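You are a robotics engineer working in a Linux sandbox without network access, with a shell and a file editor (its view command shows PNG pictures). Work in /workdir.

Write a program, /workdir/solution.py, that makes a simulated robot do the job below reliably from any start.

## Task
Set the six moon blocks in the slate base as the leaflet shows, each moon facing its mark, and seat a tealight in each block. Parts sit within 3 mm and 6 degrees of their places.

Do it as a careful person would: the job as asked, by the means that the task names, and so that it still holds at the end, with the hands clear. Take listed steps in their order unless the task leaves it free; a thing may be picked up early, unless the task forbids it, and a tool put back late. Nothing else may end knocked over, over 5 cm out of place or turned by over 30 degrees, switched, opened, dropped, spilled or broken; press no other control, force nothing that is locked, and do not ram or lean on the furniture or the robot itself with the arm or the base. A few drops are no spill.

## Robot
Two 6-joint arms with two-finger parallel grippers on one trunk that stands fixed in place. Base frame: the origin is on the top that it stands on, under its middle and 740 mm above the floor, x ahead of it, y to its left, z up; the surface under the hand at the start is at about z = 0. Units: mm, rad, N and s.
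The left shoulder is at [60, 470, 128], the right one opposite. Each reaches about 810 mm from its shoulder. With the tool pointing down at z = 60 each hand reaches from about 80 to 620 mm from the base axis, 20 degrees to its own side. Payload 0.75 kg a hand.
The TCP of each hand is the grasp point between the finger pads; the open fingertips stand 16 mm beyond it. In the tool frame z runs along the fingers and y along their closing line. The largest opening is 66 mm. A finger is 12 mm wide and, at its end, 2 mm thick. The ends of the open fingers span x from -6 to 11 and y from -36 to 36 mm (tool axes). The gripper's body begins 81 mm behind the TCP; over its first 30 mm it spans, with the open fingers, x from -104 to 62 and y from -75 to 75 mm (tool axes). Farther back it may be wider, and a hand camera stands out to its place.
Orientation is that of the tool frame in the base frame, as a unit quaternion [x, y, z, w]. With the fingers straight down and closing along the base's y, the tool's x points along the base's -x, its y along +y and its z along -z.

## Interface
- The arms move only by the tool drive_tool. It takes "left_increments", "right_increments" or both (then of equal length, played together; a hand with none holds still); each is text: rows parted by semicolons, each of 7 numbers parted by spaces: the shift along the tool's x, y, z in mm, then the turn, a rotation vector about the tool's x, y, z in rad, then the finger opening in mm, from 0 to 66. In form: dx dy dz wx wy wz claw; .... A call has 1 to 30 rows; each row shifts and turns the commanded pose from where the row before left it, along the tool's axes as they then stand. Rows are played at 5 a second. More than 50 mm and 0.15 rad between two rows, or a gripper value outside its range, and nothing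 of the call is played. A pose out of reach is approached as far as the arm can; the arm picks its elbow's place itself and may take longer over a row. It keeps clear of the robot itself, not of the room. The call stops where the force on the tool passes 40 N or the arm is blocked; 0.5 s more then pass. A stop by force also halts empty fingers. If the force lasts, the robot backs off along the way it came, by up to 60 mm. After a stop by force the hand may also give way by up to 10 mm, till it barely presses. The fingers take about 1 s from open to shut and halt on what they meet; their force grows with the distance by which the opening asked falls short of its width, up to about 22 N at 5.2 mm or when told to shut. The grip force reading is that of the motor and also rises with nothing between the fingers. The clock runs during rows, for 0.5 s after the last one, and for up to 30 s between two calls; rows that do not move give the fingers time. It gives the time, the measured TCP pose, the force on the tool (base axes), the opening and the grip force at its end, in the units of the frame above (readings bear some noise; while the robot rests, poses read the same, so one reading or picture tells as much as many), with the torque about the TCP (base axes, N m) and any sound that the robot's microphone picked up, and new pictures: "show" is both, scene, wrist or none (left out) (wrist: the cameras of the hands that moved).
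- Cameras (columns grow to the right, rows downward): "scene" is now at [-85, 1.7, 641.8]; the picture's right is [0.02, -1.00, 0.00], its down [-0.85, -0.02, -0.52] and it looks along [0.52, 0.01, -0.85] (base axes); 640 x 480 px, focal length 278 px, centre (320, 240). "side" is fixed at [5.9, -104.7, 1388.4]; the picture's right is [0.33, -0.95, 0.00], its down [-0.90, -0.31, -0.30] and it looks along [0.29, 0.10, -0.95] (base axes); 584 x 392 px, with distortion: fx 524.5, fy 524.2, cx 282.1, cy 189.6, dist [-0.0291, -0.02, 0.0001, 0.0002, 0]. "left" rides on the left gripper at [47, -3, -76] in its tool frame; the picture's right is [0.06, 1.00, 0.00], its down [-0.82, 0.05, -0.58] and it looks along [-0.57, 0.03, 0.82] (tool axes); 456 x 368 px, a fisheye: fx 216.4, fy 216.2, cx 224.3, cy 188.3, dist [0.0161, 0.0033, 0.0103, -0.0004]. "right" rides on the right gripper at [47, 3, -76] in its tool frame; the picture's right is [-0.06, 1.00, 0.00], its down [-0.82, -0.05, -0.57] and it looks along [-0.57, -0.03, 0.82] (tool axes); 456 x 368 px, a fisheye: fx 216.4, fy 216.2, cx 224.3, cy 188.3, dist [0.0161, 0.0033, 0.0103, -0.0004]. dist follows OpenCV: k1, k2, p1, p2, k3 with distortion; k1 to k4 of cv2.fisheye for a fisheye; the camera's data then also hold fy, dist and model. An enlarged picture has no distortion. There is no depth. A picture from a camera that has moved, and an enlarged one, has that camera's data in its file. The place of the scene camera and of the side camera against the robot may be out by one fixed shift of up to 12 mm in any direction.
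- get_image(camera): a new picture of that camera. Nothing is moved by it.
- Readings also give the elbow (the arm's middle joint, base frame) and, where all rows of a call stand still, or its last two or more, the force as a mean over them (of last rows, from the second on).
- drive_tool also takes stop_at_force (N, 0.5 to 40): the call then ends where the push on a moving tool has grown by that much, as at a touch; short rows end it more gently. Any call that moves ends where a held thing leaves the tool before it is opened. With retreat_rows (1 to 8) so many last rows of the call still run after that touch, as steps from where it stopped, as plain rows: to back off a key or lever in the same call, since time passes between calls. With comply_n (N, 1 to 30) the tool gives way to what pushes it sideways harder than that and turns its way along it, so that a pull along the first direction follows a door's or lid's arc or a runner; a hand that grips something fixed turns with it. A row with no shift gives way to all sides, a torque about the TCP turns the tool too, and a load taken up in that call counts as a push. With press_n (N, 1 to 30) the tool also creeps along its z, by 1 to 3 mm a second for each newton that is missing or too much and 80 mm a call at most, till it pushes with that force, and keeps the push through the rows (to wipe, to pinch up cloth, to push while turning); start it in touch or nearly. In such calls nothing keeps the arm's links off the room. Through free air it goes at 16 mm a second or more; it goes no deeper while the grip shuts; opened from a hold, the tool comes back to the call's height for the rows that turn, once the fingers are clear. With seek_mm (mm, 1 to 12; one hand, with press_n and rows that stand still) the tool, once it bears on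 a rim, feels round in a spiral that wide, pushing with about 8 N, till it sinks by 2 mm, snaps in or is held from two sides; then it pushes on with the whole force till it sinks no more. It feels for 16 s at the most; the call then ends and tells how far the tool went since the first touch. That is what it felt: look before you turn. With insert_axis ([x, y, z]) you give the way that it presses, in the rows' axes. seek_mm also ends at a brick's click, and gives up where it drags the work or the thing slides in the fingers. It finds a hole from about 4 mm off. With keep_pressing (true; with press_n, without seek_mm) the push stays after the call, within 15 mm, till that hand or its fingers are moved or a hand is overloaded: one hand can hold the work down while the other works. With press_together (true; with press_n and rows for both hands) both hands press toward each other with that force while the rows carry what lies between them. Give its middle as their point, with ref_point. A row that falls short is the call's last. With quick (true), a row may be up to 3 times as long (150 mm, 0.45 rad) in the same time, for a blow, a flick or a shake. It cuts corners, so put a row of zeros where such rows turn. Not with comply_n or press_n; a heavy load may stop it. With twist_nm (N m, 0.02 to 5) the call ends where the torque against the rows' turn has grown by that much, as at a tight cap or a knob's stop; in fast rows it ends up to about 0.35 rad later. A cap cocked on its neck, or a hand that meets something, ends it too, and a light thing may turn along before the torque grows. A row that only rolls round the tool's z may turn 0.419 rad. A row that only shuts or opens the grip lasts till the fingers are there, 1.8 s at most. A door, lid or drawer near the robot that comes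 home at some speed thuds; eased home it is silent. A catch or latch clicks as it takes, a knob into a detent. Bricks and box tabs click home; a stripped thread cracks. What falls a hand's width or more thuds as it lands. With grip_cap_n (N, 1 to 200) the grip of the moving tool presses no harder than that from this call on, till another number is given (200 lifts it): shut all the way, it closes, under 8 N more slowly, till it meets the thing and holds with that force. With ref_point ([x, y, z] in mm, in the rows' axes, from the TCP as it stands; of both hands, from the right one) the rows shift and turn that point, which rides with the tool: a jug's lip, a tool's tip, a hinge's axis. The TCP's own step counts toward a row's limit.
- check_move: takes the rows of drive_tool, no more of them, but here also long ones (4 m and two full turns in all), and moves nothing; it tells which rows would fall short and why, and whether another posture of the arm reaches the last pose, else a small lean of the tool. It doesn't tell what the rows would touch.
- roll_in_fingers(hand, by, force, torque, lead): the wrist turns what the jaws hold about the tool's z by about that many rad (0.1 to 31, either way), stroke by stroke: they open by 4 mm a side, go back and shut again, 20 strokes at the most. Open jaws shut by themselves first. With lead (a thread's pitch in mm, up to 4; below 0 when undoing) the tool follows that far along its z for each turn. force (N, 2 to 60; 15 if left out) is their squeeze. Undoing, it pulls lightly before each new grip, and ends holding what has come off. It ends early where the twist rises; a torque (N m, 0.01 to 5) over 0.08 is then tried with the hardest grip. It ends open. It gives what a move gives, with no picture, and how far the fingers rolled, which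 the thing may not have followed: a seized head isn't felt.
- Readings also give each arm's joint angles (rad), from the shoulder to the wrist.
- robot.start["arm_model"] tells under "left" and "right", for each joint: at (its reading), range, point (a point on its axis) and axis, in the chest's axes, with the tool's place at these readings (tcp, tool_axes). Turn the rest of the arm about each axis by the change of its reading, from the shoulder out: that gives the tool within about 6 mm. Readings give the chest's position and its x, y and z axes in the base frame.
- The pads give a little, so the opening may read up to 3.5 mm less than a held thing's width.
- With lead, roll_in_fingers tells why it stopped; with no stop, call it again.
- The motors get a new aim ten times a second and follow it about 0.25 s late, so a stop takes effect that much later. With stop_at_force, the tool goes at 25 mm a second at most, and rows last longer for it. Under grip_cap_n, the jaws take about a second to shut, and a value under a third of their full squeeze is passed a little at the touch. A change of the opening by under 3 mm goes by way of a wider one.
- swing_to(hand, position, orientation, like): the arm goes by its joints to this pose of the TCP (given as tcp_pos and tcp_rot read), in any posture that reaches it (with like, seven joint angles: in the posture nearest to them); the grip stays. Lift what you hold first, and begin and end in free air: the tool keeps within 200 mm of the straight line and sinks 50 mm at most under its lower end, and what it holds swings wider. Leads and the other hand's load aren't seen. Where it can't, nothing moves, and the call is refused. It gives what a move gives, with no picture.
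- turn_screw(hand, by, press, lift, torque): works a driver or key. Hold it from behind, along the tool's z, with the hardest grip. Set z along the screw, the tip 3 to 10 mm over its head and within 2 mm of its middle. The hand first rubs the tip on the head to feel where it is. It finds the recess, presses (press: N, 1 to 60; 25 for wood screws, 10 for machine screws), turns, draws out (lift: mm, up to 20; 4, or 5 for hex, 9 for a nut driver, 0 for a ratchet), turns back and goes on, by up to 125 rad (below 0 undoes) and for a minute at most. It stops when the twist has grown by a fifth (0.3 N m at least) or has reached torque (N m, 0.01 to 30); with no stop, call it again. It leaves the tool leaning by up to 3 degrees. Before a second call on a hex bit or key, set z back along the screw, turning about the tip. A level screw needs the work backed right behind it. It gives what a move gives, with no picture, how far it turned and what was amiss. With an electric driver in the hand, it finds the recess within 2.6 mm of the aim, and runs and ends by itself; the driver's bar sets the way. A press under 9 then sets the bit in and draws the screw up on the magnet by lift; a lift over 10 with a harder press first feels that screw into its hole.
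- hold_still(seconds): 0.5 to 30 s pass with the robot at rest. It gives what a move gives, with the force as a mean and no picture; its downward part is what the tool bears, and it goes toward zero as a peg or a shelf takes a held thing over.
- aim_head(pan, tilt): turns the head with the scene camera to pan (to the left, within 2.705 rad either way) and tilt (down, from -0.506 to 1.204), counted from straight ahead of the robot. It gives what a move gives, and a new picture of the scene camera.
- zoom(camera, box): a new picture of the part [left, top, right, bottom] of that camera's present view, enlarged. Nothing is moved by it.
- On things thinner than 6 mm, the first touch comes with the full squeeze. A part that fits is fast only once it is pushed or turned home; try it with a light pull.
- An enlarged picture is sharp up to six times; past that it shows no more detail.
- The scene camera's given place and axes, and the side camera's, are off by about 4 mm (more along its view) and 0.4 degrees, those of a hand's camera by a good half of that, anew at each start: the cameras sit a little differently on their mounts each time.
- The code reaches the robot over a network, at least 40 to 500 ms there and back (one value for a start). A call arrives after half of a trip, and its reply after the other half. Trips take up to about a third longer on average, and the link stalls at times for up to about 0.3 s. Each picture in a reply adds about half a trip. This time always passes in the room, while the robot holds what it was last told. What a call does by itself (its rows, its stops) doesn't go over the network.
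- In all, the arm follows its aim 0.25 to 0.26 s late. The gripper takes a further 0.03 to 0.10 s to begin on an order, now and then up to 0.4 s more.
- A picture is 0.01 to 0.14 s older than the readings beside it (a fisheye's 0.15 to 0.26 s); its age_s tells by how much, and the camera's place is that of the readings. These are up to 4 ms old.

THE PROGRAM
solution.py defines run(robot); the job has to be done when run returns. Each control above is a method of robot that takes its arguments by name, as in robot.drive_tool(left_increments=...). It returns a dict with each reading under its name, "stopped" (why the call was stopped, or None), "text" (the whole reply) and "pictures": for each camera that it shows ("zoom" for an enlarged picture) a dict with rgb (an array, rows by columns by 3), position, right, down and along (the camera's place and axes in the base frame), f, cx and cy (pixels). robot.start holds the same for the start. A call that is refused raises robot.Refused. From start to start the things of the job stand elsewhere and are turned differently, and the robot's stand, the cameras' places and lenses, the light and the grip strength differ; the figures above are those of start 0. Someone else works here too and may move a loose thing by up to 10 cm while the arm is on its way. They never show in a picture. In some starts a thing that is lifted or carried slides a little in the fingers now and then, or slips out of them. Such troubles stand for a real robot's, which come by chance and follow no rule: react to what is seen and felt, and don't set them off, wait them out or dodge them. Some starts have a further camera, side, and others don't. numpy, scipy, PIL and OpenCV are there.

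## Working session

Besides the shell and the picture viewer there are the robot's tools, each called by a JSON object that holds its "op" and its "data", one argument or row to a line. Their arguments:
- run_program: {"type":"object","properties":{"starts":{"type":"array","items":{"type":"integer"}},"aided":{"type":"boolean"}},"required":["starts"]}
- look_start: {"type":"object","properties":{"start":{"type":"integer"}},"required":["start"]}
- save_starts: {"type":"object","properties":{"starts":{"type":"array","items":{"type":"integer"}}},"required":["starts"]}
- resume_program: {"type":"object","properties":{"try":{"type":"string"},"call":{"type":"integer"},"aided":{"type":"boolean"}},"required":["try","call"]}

Start 0 reads:
clock: 0.0
left_tcp_pos: [370.5, 190.9, 210.8]
left_tcp_rot: [0.002, 1.0, 0.005, -0.006]
left_contact_force: [-0.5, -0.4, 0.7]
left_moment: [-0.02, 0.02, 0.03]
left_width: 65.8
left_grasp_force: 0.1
left_joint angles: [0.731, 0.211, 0.0, 1.356, 0.002, 1.592, 0.728]
left_elbow: [149.7, 387.7, 409.8]
right_tcp_pos: [347.8, -55.5, 209.2]
right_tcp_rot: [-0.003, 1.0, -0.007, -0.005]
right_contact_force: [0.0, -1.0, 0.1]
right_moment: [0.04, -0.02, -0.01]
right_width: 65.8
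right_grasp_force: 0.2
right_joint angles: [0.963, 0.583, 0.0, 0.775, 0.002, 1.803, 0.958]
right_elbow: [187.3, -293.3, 344.0]
chest position: [0.0, 0.1, 128.0]
chest axes: [[1.0, 0.0004, 0.0], [-0.0004, 1.0, 0.0], [0.0, 0.0, 1.0]]
head pan, tilt: [0.023, 1.025]
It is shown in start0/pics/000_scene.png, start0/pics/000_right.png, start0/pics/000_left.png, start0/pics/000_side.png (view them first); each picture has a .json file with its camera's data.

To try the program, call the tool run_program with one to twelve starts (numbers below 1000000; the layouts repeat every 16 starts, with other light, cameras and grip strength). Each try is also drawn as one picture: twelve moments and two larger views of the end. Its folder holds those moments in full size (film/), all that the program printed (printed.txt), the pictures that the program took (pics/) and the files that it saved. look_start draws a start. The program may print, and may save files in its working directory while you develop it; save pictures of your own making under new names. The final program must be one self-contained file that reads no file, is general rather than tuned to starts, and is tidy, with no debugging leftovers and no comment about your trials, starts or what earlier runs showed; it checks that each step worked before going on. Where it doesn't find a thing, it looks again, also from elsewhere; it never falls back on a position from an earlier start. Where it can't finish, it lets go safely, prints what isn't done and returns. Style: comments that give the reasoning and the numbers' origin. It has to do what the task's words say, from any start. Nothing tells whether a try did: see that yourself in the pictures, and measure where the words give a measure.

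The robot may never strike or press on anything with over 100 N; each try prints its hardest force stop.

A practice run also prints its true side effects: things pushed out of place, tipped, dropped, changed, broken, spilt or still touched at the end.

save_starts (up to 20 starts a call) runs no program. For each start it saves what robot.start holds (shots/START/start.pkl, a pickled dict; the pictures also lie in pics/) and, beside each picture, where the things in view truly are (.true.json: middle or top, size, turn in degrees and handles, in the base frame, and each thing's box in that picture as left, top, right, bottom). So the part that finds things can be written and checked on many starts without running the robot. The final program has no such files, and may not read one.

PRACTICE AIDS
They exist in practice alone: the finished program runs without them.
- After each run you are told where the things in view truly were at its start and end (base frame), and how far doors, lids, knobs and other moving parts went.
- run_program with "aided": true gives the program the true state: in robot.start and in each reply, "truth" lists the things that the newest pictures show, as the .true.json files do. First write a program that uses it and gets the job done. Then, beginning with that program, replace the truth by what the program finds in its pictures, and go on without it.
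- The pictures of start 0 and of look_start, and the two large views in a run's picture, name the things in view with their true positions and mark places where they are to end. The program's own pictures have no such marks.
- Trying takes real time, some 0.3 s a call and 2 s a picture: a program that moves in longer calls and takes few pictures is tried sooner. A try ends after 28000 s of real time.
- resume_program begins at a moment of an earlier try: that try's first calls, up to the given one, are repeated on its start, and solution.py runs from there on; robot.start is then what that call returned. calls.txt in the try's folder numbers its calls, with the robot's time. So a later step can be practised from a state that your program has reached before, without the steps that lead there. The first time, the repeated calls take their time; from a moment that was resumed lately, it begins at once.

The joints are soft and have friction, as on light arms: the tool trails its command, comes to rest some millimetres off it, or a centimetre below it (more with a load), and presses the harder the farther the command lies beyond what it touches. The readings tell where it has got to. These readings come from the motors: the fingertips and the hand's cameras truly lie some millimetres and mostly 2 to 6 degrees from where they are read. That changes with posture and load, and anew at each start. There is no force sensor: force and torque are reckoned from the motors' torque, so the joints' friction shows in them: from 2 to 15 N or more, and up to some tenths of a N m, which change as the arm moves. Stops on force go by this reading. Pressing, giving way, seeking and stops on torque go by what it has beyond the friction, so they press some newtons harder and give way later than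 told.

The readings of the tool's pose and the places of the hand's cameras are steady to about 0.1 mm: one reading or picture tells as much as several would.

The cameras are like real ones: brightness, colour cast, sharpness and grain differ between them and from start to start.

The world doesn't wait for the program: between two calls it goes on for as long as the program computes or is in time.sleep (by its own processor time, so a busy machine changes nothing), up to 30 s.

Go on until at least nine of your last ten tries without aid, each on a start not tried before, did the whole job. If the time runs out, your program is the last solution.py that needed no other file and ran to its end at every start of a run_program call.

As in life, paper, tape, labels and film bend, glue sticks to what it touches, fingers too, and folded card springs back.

```bash
cd /workdir; ls -laR . | head -50; for f in start0/pics/*.json; do echo $f; cat $f; echo; done; nproc; free -g; python3 -V
```

```text
.:
total 16
drwxr-xr-x  4 agent agent 4096 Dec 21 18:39 .
drwxr-xr-x 22 root  root  4096 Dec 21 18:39 ..
drwxr-xr-x  2 agent agent 4096 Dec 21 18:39 pics
drwxr-xr-x  3 agent agent 4096 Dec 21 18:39 start0

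./pics:
total 8
drwxr-xr-x 2 agent agent 4096 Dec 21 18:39 .
drwxr-xr-x 4 agent agent 4096 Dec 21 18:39 ..

./start0:
total 12
drwxr-xr-x 3 agent agent 4096 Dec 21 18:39 .
drwxr-xr-x 4 agent agent 4096 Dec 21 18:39 ..
drwxr-xr-x 2 agent agent 4096 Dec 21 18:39 pics

./start0/pics:
total 1188
drwxr-xr-x 2 agent agent   4096 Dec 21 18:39 .
drwxr-xr-x 3 agent agent   4096 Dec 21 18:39 ..
-rw-r--r-- 1 agent agent    270 Jan  1  1970 000_left.json
-rw-r--r-- 1 agent agent 229448 Jan  1  1970 000_left.png
-rw-r--r-- 1 agent agent    272 Jan  1  1970 000_right.json
-rw-r--r-- 1 agent agent 218627 Jan  1  1970 000_right.png
-rw-r--r-- 1 agent agent    191 Jan  1  1970 000_scene.json
-rw-r--r-- 1 agent agent 429800 Jan  1  1970 000_scene.png
-rw-r--r-- 1 agent agent    272 Jan  1  1970 000_side.json
-rw-r--r-- 1 agent agent 304857 Jan  1  1970 000_side.png
start0/pics/000_left.json
{"position": [324.1, 187.8, 287.0], "right": [-0.0555, 0.9984, 0.011], "down": [0.8236, 0.0395, 0.5658], "along": [0.5645, 0.0405, -0.8244], "f": 216.4, "cx": 224.3, "cy": 188.3, "fy": 216.2, "dist": [0.0161, 0.0033, 0.0103, -0.0004], "model": "fisheye", "age_s": 0.251}
start0/pics/000_right.json
{"position": [301.7, -51.4, 286.3], "right": [0.0563, 0.9983, -0.0147], "down": [0.8229, -0.0381, 0.567], "along": [0.5654, -0.0441, -0.8236], "f": 216.4, "cx": 224.3, "cy": 188.3, "fy": 216.2, "dist": [0.0161, 0.0033, 0.0103, -0.0004], "model": "fisheye", "age_s": 0.244}
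start0/pics/000_scene.json
{"position": [-85.0, 1.7, 641.8], "right": [0.023, -0.9997, 0.0], "down": [-0.8541, -0.0197, -0.5198], "along": [0.5196, 0.012, -0.8543], "f": 277.8, "cx": 320.0, "cy": 240.0, "age_s": 0.121}
start0/pics/000_side.json
{"position": [5.9, -104.7, 1388.4], "right": [0.3266, -0.9452, 0.0], "down": [-0.9005, -0.3112, -0.3038], "along": [0.2871, 0.0992, -0.9527], "f": 524.5, "cx": 282.1, "cy": 189.6, "fy": 524.2, "dist": [-0.0291, -0.02, 0.0001, 0.0002, 0], "model": "radial", "age_s": 0.107}
2
               total        used        free      shared  buff/cache   available
Mem:               3           0           3           0           0           3
Swap:              0           0           0
Python 3.13.15
```

View /workdir/start0/pics/000_scene.png

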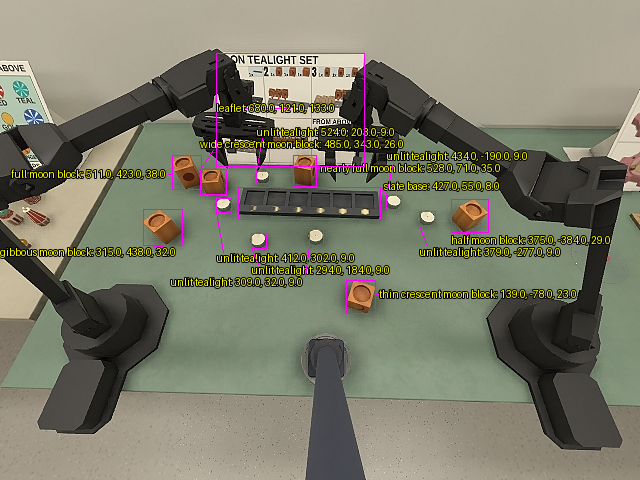

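View /workdir/start0/pics/000_right.png

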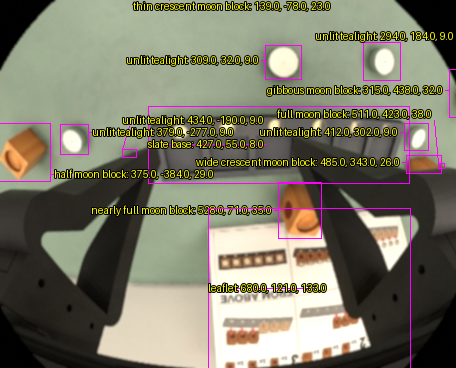

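View /workdir/start0/pics/000_left.png

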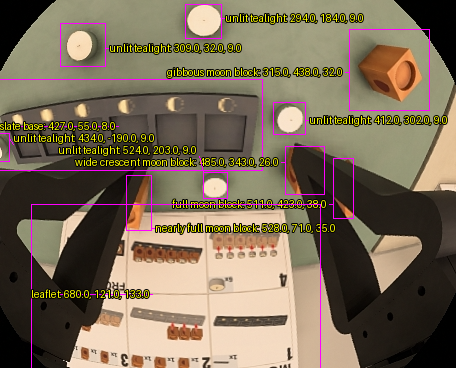

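View /workdir/start0/pics/000_side.png

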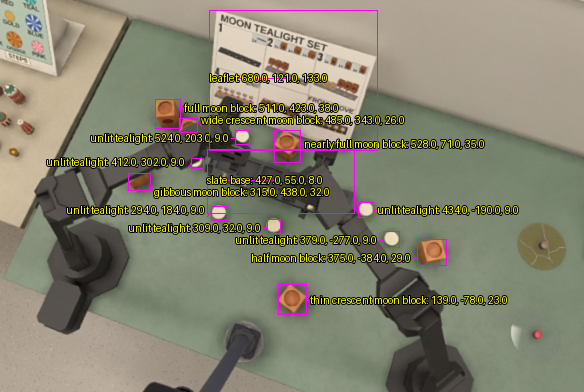

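{"op": "save_starts", "data": {
  "starts": [0,1,2,3,4,5,6,7,8,9,10,11,12,13,14,15]
}}

```text
shots/0: start.pkl, pics/000_scene.true.json, pics/000_right.true.json, pics/000_left.true.json, pics/000_side.true.json
shots/1: start.pkl, pics/000_scene.true.json, pics/000_right.true.json, pics/000_left.true.json, pics/000_side.true.json
shots/2: start.pkl, pics/000_scene.true.json, pics/000_right.true.json, pics/000_left.true.json, pics/000_side.true.json
shots/3: start.pkl, pics/000_scene.true.json, pics/000_right.true.json, pics/000_left.true.json, pics/000_side.true.json
shots/4: start.pkl, pics/000_scene.true.json, pics/000_right.true.json, pics/000_left.true.json, pics/000_side.true.json
shots/5: start.pkl, pics/000_scene.true.json, pics/000_right.true.json, pics/000_left.true.json, pics/000_side.true.json
shots/6: start.pkl, pics/000_scene.true.json, pics/000_right.true.json, pics/000_left.true.json, pics/000_side.true.json
shots/7: start.pkl, pics/000_scene.true.json, pics/000_right.true.json, pics/000_left.true.json, pics/000_side.true.json
shots/8: start.pkl, pics/000_scene.true.json, pics/000_right.true.json, pics/000_left.true.json, pics/000_side.true.json
shots/9: start.pkl, pics/000_scene.true.json, pics/000_right.true.json, pics/000_left.true.json, pics/000_side.true.json
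shots/10: start.pkl, pics/000_scene.true.json, pics/000_right.true.json, pics/000_left.true.json, pics/000_side.true.json
shots/11: start.pkl, pics/000_scene.true.json, pics/000_right.true.json, pics/000_left.true.json, pics/000_side.true.json
shots/12: start.pkl, pics/000_scene.true.json, pics/000_right.true.json, pics/000_left.true.json, pics/000_side.true.json
shots/13: start.pkl, pics/000_scene.true.json, pics/000_right.true.json, pics/000_left.true.json, pics/000_side.true.json
shots/14: start.pkl, pics/000_scene.true.json, pics/000_right.true.json, pics/000_left.true.json, pics/000_side.true.json
shots/15: start.pkl, pics/000_scene.true.json, pics/000_right.true.json, pics/000_left.true.json, pics/000_side.true.json
```

```bash
cd /workdir; ls -R shots/0; cat shots/0/pics/000_scene.true.json; python3 -c "
import pickle,pprint
s=pickle.load(open('shots/0/start.pkl','rb'))
for k,v in s.items():
    if k!='pictures': print(k, ':', pprint.pformat(v, width=200))
for k,v in s['pictures'].items(): print(k,{a:(b if a!='rgb' else b.shape) for a,b in v.items()})
"; python3 -c "import cv2,scipy,numpy,PIL;print(cv2.__version__,scipy.__version__,numpy.__version__,PIL.__version__)"; pip list 2>/dev/null
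```

```text
shots/0:
pics
start.pkl

shots/0/pics:
000_left.json
000_left.png
000_left.true.json
000_right.json
000_right.png
000_right.true.json
000_scene.json
000_scene.png
000_scene.true.json
000_side.json
000_side.png
000_side.true.json
{"time_s": 0.0, "things": [{"name": "slate base", "centre": [427.0, 55.0, 8.0], "size": [400.0, 90.0, 16.0], "yaw": -91.0, "tilt": 0, "foot_top_z": [0.0, 16.0], "box": [238, 187, 380, 219]}, {"name": "thin crescent moon block", "centre": [139.0, -78.0, 23.0], "size": [52.0, 52.0, 46.0], "yaw": -108.0, "tilt": 0, "foot_top_z": [0.0, 46.0], "box": [346, 280, 375, 313]}, {"name": "wide crescent moon block", "centre": [485.0, 343.0, 26.0], "size": [52.0, 52.0, 52.0], "yaw": 5.0, "tilt": 0, "foot_top_z": [0.0, 52.0], "box": [200, 169, 226, 194]}, {"name": "half moon block", "centre": [375.0, -384.0, 29.0], "size": [52.0, 52.0, 58.0], "yaw": 30.0, "tilt": 0, "foot_top_z": [0.0, 58.0], "box": [451, 199, 488, 232]}, {"name": "gibbous moon block", "centre": [315.0, 438.0, 32.0], "size": [52.0, 52.0, 64.0], "yaw": 54.0, "tilt": 0, "foot_top_z": [0.0, 64.0], "box": [143, 209, 182, 245]}, {"name": "nearly full moon block", "centre": [528.0, 71.0, 35.0], "size": [52.0, 52.0, 70.0], "yaw": -15.0, "tilt": 0, "foot_top_z": [0.0, 70.0], "box": [293, 155, 316, 186]}, {"name": "full moon block", "centre": [511.0, 423.0, 38.0], "size": [52.0, 52.0, 76.0], "yaw": -64.0, "tilt": 0, "foot_top_z": [0.0, 76.0], "box": [172, 155, 201, 189]}, {"name": "unlit tealight", "centre": [412.0, 302.0, 9.0], "size": [38.0, 38.0, 18.0], "yaw": 89.0, "tilt": 0, "foot_top_z": [0.0, 18.0], "box": [216, 198, 231, 212]}, {"name": "unlit tealight", "centre": [294.0, 184.0, 9.0], "size": [38.0, 38.0, 18.0], "yaw": -78.0, "tilt": 0, "foot_top_z": [0.0, 18.0], "box": [251, 233,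 266, 248]}, {"name": "unlit tealight", "centre": [524.0, 203.0, 9.0], "size": [38.0, 38.0, 18.0], "yaw": -52.0, "tilt": 0, "foot_top_z": [0.0, 18.0], "box": [256, 171, 269, 183]}, {"name": "unlit tealight", "centre": [434.0, -190.0, 9.0], "size": [38.0, 38.0, 18.0], "yaw": 124.0, "tilt": 0, "foot_top_z": [0.0, 18.0], "box": [386, 195, 401, 209]}, {"name": "unlit tealight", "centre": [379.0, -277.0, 9.0], "size": [38.0, 38.0, 18.0], "yaw": -166.0, "tilt": 0, "foot_top_z": [0.0, 18.0], "box": [419, 211, 435, 225]}, {"name": "unlit tealight", "centre": [309.0, 32.0, 9.0], "size": [38.0, 38.0, 18.0], "yaw": -36.0, "tilt": 0, "foot_top_z": [0.0, 18.0], "box": [309, 229, 323, 245]}, {"name": "leaflet", "centre": [680.0, 121.0, 133.0], "size": [420.0, 193.0, 265.0], "yaw": -90.0, "tilt": 0, "foot_top_z": [0.0, 265.0], "box": [216, 53, 364, 166]}]}stopped : None
text : ('clock: 0.0\n'
 'left_tcp_pos: [370.5, 190.9, 210.8]\n'
 'left_tcp_rot: [0.002, 1.0, 0.005, -0.006]\n'
 'left_contact_force: [-0.5, -0.4, 0.7]\n'
 'left_moment: [-0.02, 0.02, 0.03]\n'
 'left_width: 65.8\n'
 'left_grasp_force: 0.1\n'
 'left_joint angles: [0.731, 0.211, 0.0, 1.356, 0.002, 1.592, 0.728]\n'
 'left_elbow: [149.7, 387.7, 409.8]\n'
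 'right_tcp_pos: [347.8, -55.5, 209.2]\n'
 'right_tcp_rot: [-0.003, 1.0, -0.007, -0.005]\n'
 'right_contact_force: [0.0, -1.0, 0.1]\n'
 'right_moment: [0.04, -0.02, -0.01]\n'
 'right_width: 65.8\n'
 'right_grasp_force: 0.2\n'
 'right_joint angles: [0.963, 0.583, 0.0, 0.775, 0.002, 1.803, 0.958]\n'
 'right_elbow: [187.3, -293.3, 344.0]\n'
 'chest position: [0.0, 0.1, 128.0]\n'
 'chest axes: [[1.0, 0.0004, 0.0], [-0.0004, 1.0, 0.0], [0.0, 0.0, 1.0]]\n'
 'head pan, tilt: [0.023, 1.025]')
clock : 0.0
left_tcp_pos : [370.5, 190.9, 210.8]
left_tcp_rot : [0.002, 1.0, 0.005, -0.006]
left_contact_force : [-0.5, -0.4, 0.7]
left_moment : [-0.02, 0.02, 0.03]
left_width : 65.8
left_grasp_force : 0.1
left_joint angles : [0.731, 0.211, 0.0, 1.356, 0.002, 1.592, 0.728]
left_elbow : [149.7, 387.7, 409.8]
right_tcp_pos : [347.8, -55.5, 209.2]
right_tcp_rot : [-0.003, 1.0, -0.007, -0.005]
right_contact_force : [0.0, -1.0, 0.1]
right_moment : [0.04, -0.02, -0.01]
right_width : 65.8
right_grasp_force : 0.2
right_joint angles : [0.963, 0.583, 0.0, 0.775, 0.002, 1.803, 0.958]
right_elbow : [187.3, -293.3, 344.0]
chest position : [0.0, 0.1, 128.0]
chest axes : [[1.0, 0.0004, 0.0], [-0.0004, 1.0, 0.0], [0.0, 0.0, 1.0]]
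head pan, tilt : [0.023, 1.025]
arm_model : {'left': {'at': [0.73199, 0.21066, 0.0, 1.35542, 0.00087, 1.59191, 0.7278],
          'axis': [[0.0, 0.0, -1.0], [0.6684, 0.7438, 0.0], [0.0, 0.0, 0.0], [0.6684, 0.7438, 0.0], [-0.7438, 0.6683, -0.0047], [0.6684, 0.7438, -0.001], [0.0128, -0.0102, 0.9999]],
          'point': [[60.0, 470.0, -48.0], [60.0, 470.0, 0.0], [60.0, 470.0, 0.0], [150.0, 389.2, 281.0], [298.7, 255.5, 281.9], [373.1, 188.7, 282.4], [371.8, 189.7, 177.6]],
          'range': [[-3.05433, 3.05433], [-1.81514, 1.22173], [0.0, 0.0], [0.03491, 3.10669], [-3.05433, 3.05433], [-1.8326, 2.19911], [-3.05433, 3.05433]],
          'slides': [False, False, False, False, False, False, False],
          'tcp': [370.6, 190.7, 82.7],
          'tool_axes': [[-0.9999, 0.0033, 0.012], [0.0034, 0.9999, 0.0102], [-0.012, 0.0102, -0.9999]]},
 'right': {'at': [0.96325, 0.58364, 0.0, 0.77405, 0.0014, 1.8024, 0.95819],
           'axis': [[0.0, 0.0, 1.0], [-0.821, 0.5709, 0.0], [0.0, 0.0, 0.0], [-0.821, 0.5709, 0.0], [0.558, 0.8025, 0.2115], [-0.8212, 0.5706, 0.0014], [-0.0118, -0.0144, -0.9998]],
           'point': [[60.0, -470.0, -48.0], [60.0, -470.0, 0.0], [60.0, -470.0, 0.0], [182.7, -293.5, 217.6], [294.3, -133.0, 259.9], [350.1, -52.7, 281.0], [348.9, -54.2, 176.3]],
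           'range': [[-3.05433, 3.05433], [-1.81514, 1.22173], [0.0, 0.0], [0.03491, 3.10669], [-3.05433, 3.05433], [-1.8326, 2.19911], [-3.05433, 3.05433]],
           'slides': [False, False, False, False, False, False, False],
           'tcp': [347.9, -55.6, 81.3],
           'tool_axes': [[-0.9999, -0.0045, 0.011], [-0.0047, 0.9999, -0.0144], [-0.011, -0.0144, -0.9998]]}}
scene {'position': array([-85. ,   1.7, 641.8]), 'right': array([ 0.023 , -0.9997,  0.    ]), 'down': array([-0.8541, -0.0197, -0.5198]), 'along': array([ 0.5196,  0.012 , -0.8543]), 'f': 277.8, 'cx': 320.0, 'cy': 240.0, 'age_s': 0.121, 'rgb': (480, 640, 3)}
right {'position': array([301.7, -51.4, 286.3]), 'right': array([ 0.0563,  0.9983, -0.0147]), 'down': array([ 0.8229, -0.0381,  0.567 ]), 'along': array([ 0.5654, -0.0441, -0.8236]), 'f': 216.4, 'cx': 224.3, 'cy': 188.3, 'fy': 216.2, 'dist': array([ 0.0161,  0.0033,  0.0103, -0.0004]), 'model': 'fisheye', 'age_s': 0.244, 'rgb': (368, 456, 3)}
left {'position': array([324.1, 187.8, 287. ]), 'right': array([-0.0555,  0.9984,  0.011 ]), 'down': array([0.8236, 0.0395, 0.5658]), 'along': array([ 0.5645,  0.0405, -0.8244]), 'f': 216.4, 'cx': 224.3, 'cy': 188.3, 'fy': 216.2, 'dist': array([ 0.0161,  0.0033,  0.0103, -0.0004]), 'model': 'fisheye', 'age_s': 0.251, 'rgb': (368, 456, 3)}
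side {'position': array([   5.9, -104.7, 1388.4]), 'right': array([ 0.3266, -0.9452,  0.    ]), 'down': array([-0.9005, -0.3112, -0.3038]), 'along': array([ 0.2871,  0.0992, -0.9527]), 'f': 524.5, 'cx': 282.1, 'cy': 189.6, 'fy': 524.2, 'dist': array([-0.0291, -0.02  ,  0.0001,  0.0002,  0.    ]), 'model': 'radial', 'age_s': 0.107, 'rgb': (392, 584, 3)}
4.12.0 1.16.1 2.3.5 12.3.0
```

```bash
cd /workdir; python3 -c "
import json,pickle,numpy as np,cv2
ims=[]
for s in range(16):
    t=json.load(open(f'shots/{s}/pics/000_scene.true.json'))['things']
    st=pickle.load(open(f'shots/{s}/start.pkl','rb'))
    print('--',s,list(st['pictures']),st['left_tcp_pos'],st['right_tcp_pos'],st['chest position'],st['chest axes'][0],st['head pan, tilt'],st['pictures']['scene']['position'],st['pictures']['scene']['f'],st['pictures']['left']['f'])
    al={}
    for c in st['pictures']:
        for x in json.load(open(f'shots/{s}/pics/000_{c}.true.json'))['things']:
            al[(x['name'],tuple(x['centre']))]=x
    for x in al.values(): print('   ',x['name'],x['centre'],x['size'] if 'base' in x['name'] or 'leaf' in x['name'] else '',x['yaw'],x['tilt'])
    ims.append(st['pictures']['scene']['rgb'][:,:,::-1])
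for k in range(4):
    m=np.vstack([np.hstack(ims[4*k:4*k+2]),np.hstack(ims[4*k+2:4*k+4])])
    cv2.imwrite(f'/tmp/m{k}.png',m)
"
```

```text
-- 0 ['scene', 'right', 'left', 'side'] [370.5, 190.9, 210.8] [347.8, -55.5, 209.2] [0.0, 0.1, 128.0] [1.0, 0.0004, 0.0] [0.023, 1.025] [-85.    1.7 641.8] 277.8 216.4
    slate base [427.0, 55.0, 8.0] [400.0, 90.0, 16.0] -91.0 0
    thin crescent moon block [139.0, -78.0, 23.0]  -108.0 0
    wide crescent moon block [485.0, 343.0, 26.0]  5.0 0
    half moon block [375.0, -384.0, 29.0]  30.0 0
    gibbous moon block [315.0, 438.0, 32.0]  54.0 0
    nearly full moon block [528.0, 71.0, 35.0]  -15.0 0
    full moon block [511.0, 423.0, 38.0]  -64.0 0
    unlit tealight [412.0, 302.0, 9.0]  89.0 0
    unlit tealight [294.0, 184.0, 9.0]  -78.0 0
    unlit tealight [524.0, 203.0, 9.0]  -52.0 0
    unlit tealight [434.0, -190.0, 9.0]  124.0 0
    unlit tealight [379.0, -277.0, 9.0]  -166.0 0
    unlit tealight [309.0, 32.0, 9.0]  -36.0 0
    leaflet [680.0, 121.0, 133.0] [420.0, 193.0, 265.0] -90.0 0
-- 1 ['scene', 'right', 'left', 'side'] [330.1, 123.9, 210.6] [325.1, -136.0, 210.4] [-0.1, 0.0, 128.0] [1.0, 0.0, 0.0] [-0.012, 1.009] [-83.8  -1.  643. ] 331.6 216.4
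    slate base [336.0, -4.0, 8.0] [400.0, 90.0, 16.0] -90.0 0
    thin crescent moon block [223.0, -361.0, 23.0]  -114.0 0
    wide crescent moon block [198.0, 360.0, 26.0]  33.0 0
    half moon block [113.0, -238.0, 29.0]  49.0 0
    gibbous moon block [172.0, 264.0, 32.0]  91.0 0
    nearly full moon block [464.0, -204.0, 35.0]  -111.0 0
    full moon block [462.0, 218.0, 38.0]  12.0 0
    unlit tealight [174.0, -84.0, 9.0]  17.0 0
    unlit tealight [292.0, 268.0, 9.0]  164.0 0
    unlit tealight [456.0, 102.0, 9.0]  78.0 0
    unlit tealight [180.0, 86.0, 9.0]  13.0 0
    unlit tealight [319.0, -360.0, 9.0]  -59.0 0
    unlit tealight [247.0, -159.0, 9.0]  0.0 0
    leaflet [629.0, -30.0, 133.0] [420.0, 193.0, 265.0] -90.0 0
-- 2 ['scene', 'right', 'left', 'side'] [309.0, 170.7, 243.1] [330.8, -122.5, 211.6] [-0.0, 0.2, 128.0] [1.0, 0.0, 0.0] [0.089, 0.93] [-78.6   7.2 649.1] 324.8 216.4
    slate base [421.0, -44.0, 8.0] [400.0, 90.0, 16.0] 78.0 0
    thin crescent moon block [258.0, -245.0, 23.0]  144.0 0
    wide crescent moon block [271.0, 417.0, 26.0]  -17.0 0
    half moon block [340.0, -362.0, 29.0]  121.0 0
    gibbous moon block [316.0, 203.0, 32.0]  -3.0 0
    nearly full moon block [502.0, -304.0, 35.0]  -28.0 0
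    full moon block [529.0, 323.0, 38.0]  -92.0 0
    unlit tealight [213.0, 177.0, 9.0]  -87.0 0
    unlit tealight [127.0, -44.0, 9.0]  -166.0 0
    unlit tealight [320.0, 337.0, 9.0]  171.0 0
    unlit tealight [271.0, -67.0, 9.0]  61.0 0
    unlit tealight [113.0, -310.0, 9.0]  -112.0 0
    unlit tealight [198.0, -158.0, 9.0]  -68.0 0
    leaflet [629.0, -30.0, 133.0] [420.0, 193.0, 265.0] -90.0 0
-- 3 ['scene', 'right', 'left', 'side'] [310.9, 279.6, 331.1] [395.3, -469.6, 202.9] [0.0, -0.1, 127.8] [1.0, 0.0, 0.0] [0.293, 1.094] [-93.5  20.1 636.6] 272.0 216.4
    slate base [378.0, 70.0, 8.0] [400.0, 90.0, 16.0] -90.0 0
    thin crescent moon block [116.0, -36.0, 23.0]  -4.0 0
    wide crescent moon block [544.0, 331.0, 26.0]  -89.0 0
    half moon block [336.0, -181.0, 29.0]  31.0 0
    gibbous moon block [498.0, 411.0, 32.0]  46.0 0
    nearly full moon block [476.0, -71.0, 35.0]  -47.0 0
    full moon block [197.0, 402.0, 38.0]  120.0 0
    unlit tealight [113.0, 208.0, 9.0]  82.0 0
    unlit tealight [485.0, 189.0, 9.0]  0.0 0
    unlit tealight [480.0, 87.0, 9.0]  -5.0 0
    unlit tealight [284.0, 360.0, 9.0]  -106.0 0
    unlit tealight [208.0, 178.0, 9.0]  49.0 0
    unlit tealight [222.0, 60.0, 9.0]  171.0 0
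    cracked pane [445.0, -670.0, 12.0]  -90.0 0
    new pane [210.0, -700.0, 12.0]  -70.0 0
    leaflet [629.0, 70.0, 133.0] [420.0, 193.0, 265.0] -90.0 0
-- 4 ['scene', 'right', 'left', 'side'] [437.1, 318.0, 210.9] [341.3, -86.9, 210.1] [0.1, -0.0, 127.9] [1.0, 0.0004, 0.0] [0.234, 1.108] [-93.5  15.9 635.7] 275.6 216.4
    slate base [228.0, 70.0, 8.0] [400.0, 90.0, 16.0] -90.0 0
    thin crescent moon block [374.0, -292.0, 23.0]  -18.0 0
    wide crescent moon block [349.0, 414.0, 26.0]  -130.0 0
    half moon block [80.0, -175.0, 29.0]  -174.0 0
    gibbous moon block [141.0, 278.0, 32.0]  -75.0 0
    nearly full moon block [405.0, -189.0, 35.0]  115.0 0
    full moon block [107.0, 94.0, 38.0]  -131.0 0
    unlit tealight [114.0, 199.0, 9.0]  115.0 0
    unlit tealight [197.0, 322.0, 9.0]  -169.0 0
    unlit tealight [83.0, 7.0, 9.0]  -21.0 0
    unlit tealight [17.0, 99.0, 9.0]  -101.0 0
    unlit tealight [191.0, -187.0, 9.0]  166.0 0
    unlit tealight [320.0, 82.0, 9.0]  -79.0 0
    leaflet [470.0, 87.0, 133.0] [420.0, 193.0, 265.0] -91.0 0
-- 5 ['scene', 'right', 'left', 'side'] [339.4, 95.7, 210.1] [292.4, -197.3, 281.9] [-0.1, -0.0, 128.0] [1.0, 0.0004, 0.0] [-0.171, 1.11] [-92.7 -11.7 635.7] 282.8 216.4
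    slate base [422.0, -7.0, 8.0] [400.0, 90.0, 16.0] -91.0 0
    thin crescent moon block [141.0, -116.0, 23.0]  81.0 0
    wide crescent moon block [394.0, 319.0, 26.0]  49.0 0
    half moon block [218.0, -351.0, 29.0]  87.0 0
    gibbous moon block [147.0, 245.0, 32.0]  150.0 0
    nearly full moon block [478.0, -302.0, 35.0]  -173.0 0
    full moon block [522.0, 305.0, 38.0]  -171.0 0
    unlit tealight [252.0, 163.0, 9.0]  -115.0 0
    unlit tealight [334.0, 166.0, 9.0]  -167.0 0
    unlit tealight [518.0, 2.0, 9.0]  18.0 0
    unlit tealight [236.0, 23.0, 9.0]  -30.0 0
    unlit tealight [523.0, 113.0, 9.0]  4.0 0
    unlit tealight [216.0, -179.0, 9.0]  85.0 0
    leaflet [679.0, 20.0, 133.0] [420.0, 193.0, 265.0] -90.0 0
-- 6 ['scene', 'right', 'left', 'side'] [338.5, 97.9, 257.3] [326.1, -132.9, 210.8] [-0.1, 0.2, 127.9] [1.0, 0.0, 0.0] [0.021, 1.009] [-83.9   1.5 642.9] 290.3 216.4
    slate base [328.0, 70.0, 8.0] [400.0, 90.0, 16.0] -90.0 0
    thin crescent moon block [196.0, -260.0, 23.0]  44.0 0
    wide crescent moon block [361.0, 334.0, 26.0]  -90.0 0
    half moon block [334.0, -344.0, 29.0]  19.0 0
    gibbous moon block [188.0, 98.0, 32.0]  -134.0 0
    nearly full moon block [562.0, -221.0, 35.0]  -121.0 0
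    full moon block [422.0, 111.0, 38.0]  78.0 0
    unlit tealight [193.0, 264.0, 9.0]  -132.0 0
    unlit tealight [477.0, 412.0, 9.0]  175.0 0
    unlit tealight [238.0, -64.0, 9.0]  -138.0 0
    unlit tealight [227.0, 394.0, 9.0]  -120.0 0
    unlit tealight [121.0, -22.0, 9.0]  66.0 0
    unlit tealight [80.0, 118.0, 9.0]  153.0 0
    leaflet [579.0, 70.0, 133.0] [420.0, 193.0, 265.0] -90.0 0
-- 7 ['scene', 'right', 'left', 'side'] [349.7, 41.1, 210.0] [355.9, -217.4, 211.8] [0.2, -0.0, 127.9] [1.0, 0.0004, 0.0] [-0.122, 0.962] [-81.   -9.7 646.7] 311.6 216.4
    slate base [443.0, -5.0, 8.0] [400.0, 90.0, 16.0] -80.0 0
    thin crescent moon block [149.0, -261.0, 23.0]  53.0 0
    wide crescent moon block [360.0, 331.0, 26.0]  103.0 0
    half moon block [529.0, -420.0, 29.0]  -29.0 0
    gibbous moon block [235.0, 299.0, 32.0]  -63.0 0
    nearly full moon block [644.0, -233.0, 35.0]  59.0 0
    full moon block [346.0, 252.0, 38.0]  98.0 0
    unlit tealight [500.0, 274.0, 9.0]  18.0 0
    unlit tealight [158.0, 173.0, 9.0]  55.0 0
    unlit tealight [244.0, 1.0, 9.0]  -13.0 0
    unlit tealight [316.0, 18.0, 9.0]  68.0 0
    unlit tealight [204.0, -178.0, 9.0]  -128.0 0
    unlit tealight [421.0, -293.0, 9.0]  -13.0 0
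    leaflet [653.0, 57.0, 133.0] [420.0, 193.0, 265.0] -87.0 0
-- 8 ['scene', 'right', 'left', 'side'] [309.3, 170.1, 247.9] [342.7, -84.3, 231.5] [0.2, 0.1, 128.1] [1.0, 0.0, 0.0] [-0.089, 1.004] [-83.8  -6.9 643.3] 261.2 216.4
    slate base [420.0, 95.0, 8.0] [400.0, 90.0, 16.0] -85.0 0
    thin crescent moon block [208.0, -241.0, 23.0]  44.0 0
    wide crescent moon block [556.0, 393.0, 26.0]  163.0 0
    half moon block [200.0, -26.0, 29.0]  70.0 0
    gibbous moon block [245.0, 106.0, 32.0]  -168.0 0
    nearly full moon block [532.0, -192.0, 35.0]  -165.0 0
    full moon block [242.0, 300.0, 38.0]  -66.0 0
    unlit tealight [534.0, 165.0, 9.0]  160.0 0
    unlit tealight [304.0, -98.0, 9.0]  143.0 0
    unlit tealight [105.0, 99.0, 9.0]  -9.0 0
    unlit tealight [264.0, 221.0, 9.0]  166.0 0
    unlit tealight [452.0, -166.0, 9.0]  -27.0 0
    unlit tealight [421.0, -322.0, 9.0]  -18.0 0
    leaflet [679.0, 20.0, 133.0] [420.0, 193.0, 265.0] -90.0 0
-- 9 ['scene', 'right', 'left', 'side'] [288.0, -10.6, 210.0] [362.7, -345.2, 267.9] [-0.1, 0.0, 128.1] [1.0, 0.0, 0.0] [-0.003, 1.087] [-8.990e+01 -2.000e-01  6.372e+02] 305.6 216.4
    slate base [351.0, -116.0, 8.0] [400.0, 90.0, 16.0] -87.0 0
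    thin crescent moon block [186.0, -90.0, 23.0]  147.0 0
    wide crescent moon block [302.0, 361.0, 26.0]  -49.0 0
    half moon block [281.0, -394.0, 29.0]  156.0 0
    gibbous moon block [111.0, 265.0, 32.0]  -34.0 0
    nearly full moon block [445.0, -397.0, 35.0]  -32.0 0
    full moon block [443.0, 254.0, 38.0]  160.0 0
    unlit tealight [204.0, 259.0, 9.0]  86.0 0
    unlit tealight [233.0, 99.0, 9.0]  -73.0 0
    unlit tealight [37.0, -197.0, 9.0]  149.0 0
    unlit tealight [124.0, 24.0, 9.0]  -101.0 0
    unlit tealight [227.0, 163.0, 9.0]  155.0 0
    unlit tealight [132.0, -197.0, 9.0]  158.0 0
    leaflet [528.0, -34.0, 133.0] [420.0, 193.0, 265.0] -91.0 0
-- 10 ['scene', 'right', 'left', 'side'] [326.9, 260.7, 277.9] [345.1, -73.6, 209.5] [-0.2, 0.0, 128.0] [1.0, 0.0, 0.0] [0.169, 1.141] [-95.3  11.1 633.5] 313.5 216.4
    slate base [289.0, 75.0, 8.0] [400.0, 90.0, 16.0] -85.0 0
    thin crescent moon block [166.0, 102.0, 23.0]  -81.0 0
    wide crescent moon block [156.0, 314.0, 26.0]  55.0 0
    half moon block [333.0, -221.0, 29.0]  47.0 0
    gibbous moon block [260.0, 447.0, 32.0]  26.0 0
    nearly full moon block [218.0, -181.0, 35.0]  127.0 0
    full moon block [353.0, 403.0, 38.0]  -52.0 0
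    unlit tealight [156.0, 230.0, 9.0]  -112.0 0
    unlit tealight [62.0, 194.0, 9.0]  46.0 0
    unlit tealight [316.0, 323.0, 9.0]  -81.0 0
    unlit tealight [75.0, 264.0, 9.0]  57.0 0
    unlit tealight [146.0, -78.0, 9.0]  -69.0 0
    unlit tealight [318.0, -312.0, 9.0]  53.0 0
    leaflet [517.0, 124.0, 133.0] [420.0, 193.0, 265.0] -88.0 0
-- 11 ['scene', 'right', 'left', 'side'] [312.1, 165.6, 279.3] [278.5, -74.7, 210.6] [0.1, 0.0, 127.9] [1.0, 0.0004, 0.0] [0.082, 1.098] [-90.9   5.6 636.5] 287.4 216.4
    slate base [278.0, 70.0, 8.0] [400.0, 90.0, 16.0] -90.0 0
    thin crescent moon block [269.0, -293.0, 23.0]  67.0 0
    wide crescent moon block [164.0, 339.0, 26.0]  52.0 0
    half moon block [332.0, -379.0, 29.0]  -111.0 0
    gibbous moon block [166.0, 247.0, 32.0]  142.0 0
    nearly full moon block [421.0, -226.0, 35.0]  -136.0 0
    full moon block [445.0, 354.0, 38.0]  88.0 0
    unlit tealight [89.0, 7.0, 9.0]  -126.0 0
    unlit tealight [-22.0, 91.0, 9.0]  111.0 0
    unlit tealight [364.0, 129.0, 9.0]  -69.0 0
    unlit tealight [142.0, -196.0, 9.0]  -47.0 0
    unlit tealight [173.0, 111.0, 9.0]  -76.0 0
    unlit tealight [171.0, -70.0, 9.0]  -65.0 0
    leaflet [516.0, 61.0, 133.0] [420.0, 193.0, 265.0] -89.0 0
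-- 12 ['scene', 'right', 'left', 'side'] [373.1, 186.3, 211.1] [345.4, -71.0, 209.6] [-0.0, 0.1, 128.0] [1.0, 0.0004, 0.0] [0.197, 1.058] [-89.   14.1 639.3] 313.6 216.4
    slate base [367.0, 44.0, 8.0] [400.0, 90.0, 16.0] -88.0 0
    thin crescent moon block [182.0, 59.0, 23.0]  25.0 0
    wide crescent moon block [396.0, 356.0, 26.0]  104.0 0
    half moon block [254.0, -34.0, 29.0]  84.0 0
    gibbous moon block [274.0, 359.0, 32.0]  -27.0 0
    nearly full moon block [447.0, -230.0, 35.0]  153.0 0
    full moon block [479.0, 154.0, 38.0]  86.0 0
    unlit tealight [190.0, 203.0, 9.0]  -161.0 0
    unlit tealight [216.0, -191.0, 9.0]  -15.0 0
    unlit tealight [263.0, 265.0, 9.0]  151.0 0
    unlit tealight [513.0, 283.0, 9.0]  -179.0 0
    unlit tealight [470.0, -35.0, 9.0]  -73.0 0
    unlit tealight [155.0, -258.0, 9.0]  -25.0 0
    leaflet [624.0, -38.0, 133.0] [420.0, 193.0, 265.0] -90.0 0
-- 13 ['scene', 'right', 'left', 'side'] [317.8, 152.8, 274.5] [310.3, -167.3, 244.8] [0.2, 0.0, 128.0] [1.0, 0.0004, 0.0] [0.145, 1.047] [-87.4  10.5 640.1] 245.2 216.4
    slate base [428.0, 20.0, 8.0] [400.0, 90.0, 16.0] -90.0 0
    thin crescent moon block [119.0, -66.0, 23.0]  -16.0 0
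    wide crescent moon block [346.0, 422.0, 26.0]  2.0 0
    half moon block [510.0, -287.0, 29.0]  134.0 0
    gibbous moon block [176.0, 201.0, 32.0]  120.0 0
    nearly full moon block [264.0, -281.0, 35.0]  7.0 0
    full moon block [500.0, 379.0, 38.0]  -89.0 0
    unlit tealight [302.0, 25.0, 9.0]  21.0 0
    unlit tealight [354.0, 301.0, 9.0]  -152.0 0
    unlit tealight [221.0, 53.0, 9.0]  -141.0 0
    unlit tealight [202.0, -88.0, 9.0]  -105.0 0
    unlit tealight [297.0, -72.0, 9.0]  48.0 0
    unlit tealight [520.0, -207.0, 9.0]  100.0 0
    leaflet [625.0, 51.0, 133.0] [420.0, 193.0, 265.0] -97.0 0
-- 14 ['scene', 'right', 'left', 'side'] [351.4, 31.0, 208.7] [313.6, -276.7, 323.9] [-0.1, 0.1, 128.0] [1.0, 0.0004, 0.0] [-0.098, 1.051] [-87.4  -7.2 639.8] 241.3 216.4
    slate base [308.0, -77.0, 8.0] [400.0, 90.0, 16.0] -89.0 0
    thin crescent moon block [233.0, -454.0, 23.0]  57.0 0
    wide crescent moon block [235.0, 380.0, 26.0]  -2.0 0
    half moon block [51.0, -120.0, 29.0]  -96.0 0
    gibbous moon block [400.0, 269.0, 32.0]  -14.0 0
    nearly full moon block [488.0, -220.0, 35.0]  49.0 0
    full moon block [142.0, 127.0, 38.0]  61.0 0
    unlit tealight [323.0, 203.0, 9.0]  80.0 0
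    unlit tealight [387.0, 168.0, 9.0]  -139.0 0
    unlit tealight [180.0, 33.0, 9.0]  100.0 0
    unlit tealight [212.0, -212.0, 9.0]  175.0 0
    unlit tealight [274.0, -332.0, 9.0]  62.0 0
    unlit tealight [120.0, -262.0, 9.0]  -16.0 0
    leaflet [563.0, 79.0, 133.0] [420.0, 193.0, 265.0] -90.0 0
-- 15 ['scene', 'right', 'left', 'side'] [326.9, 131.6, 210.5] [313.8, -162.6, 280.9] [-0.0, 0.0, 128.0] [1.0, 0.0004, 0.0] [0.079, 1.04] [-86.4   5.8 640.7] 309.4 216.4
    slate base [360.0, -32.0, 8.0] [400.0, 90.0, 16.0] -90.0 0
    thin crescent moon block [91.0, -87.0, 23.0]  89.0 0
    wide crescent moon block [329.0, 431.0, 26.0]  -56.0 0
    half moon block [458.0, -263.0, 29.0]  90.0 0
    gibbous moon block [115.0, 64.0, 32.0]  42.0 0
    nearly full moon block [180.0, -319.0, 35.0]  -156.0 0
    full moon block [509.0, 279.0, 38.0]  142.0 0
    unlit tealight [264.0, 101.0, 9.0]  -165.0 0
    unlit tealight [477.0, -86.0, 9.0]  -108.0 0
    unlit tealight [230.0, 224.0, 9.0]  -113.0 0
    unlit tealight [302.0, -368.0, 9.0]  33.0 0
    unlit tealight [210.0, 6.0, 9.0]  -120.0 0
    unlit tealight [212.0, -177.0, 9.0]  -51.0 0
    leaflet [627.0, -63.0, 133.0] [420.0, 193.0, 265.0] -91.0 0
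```

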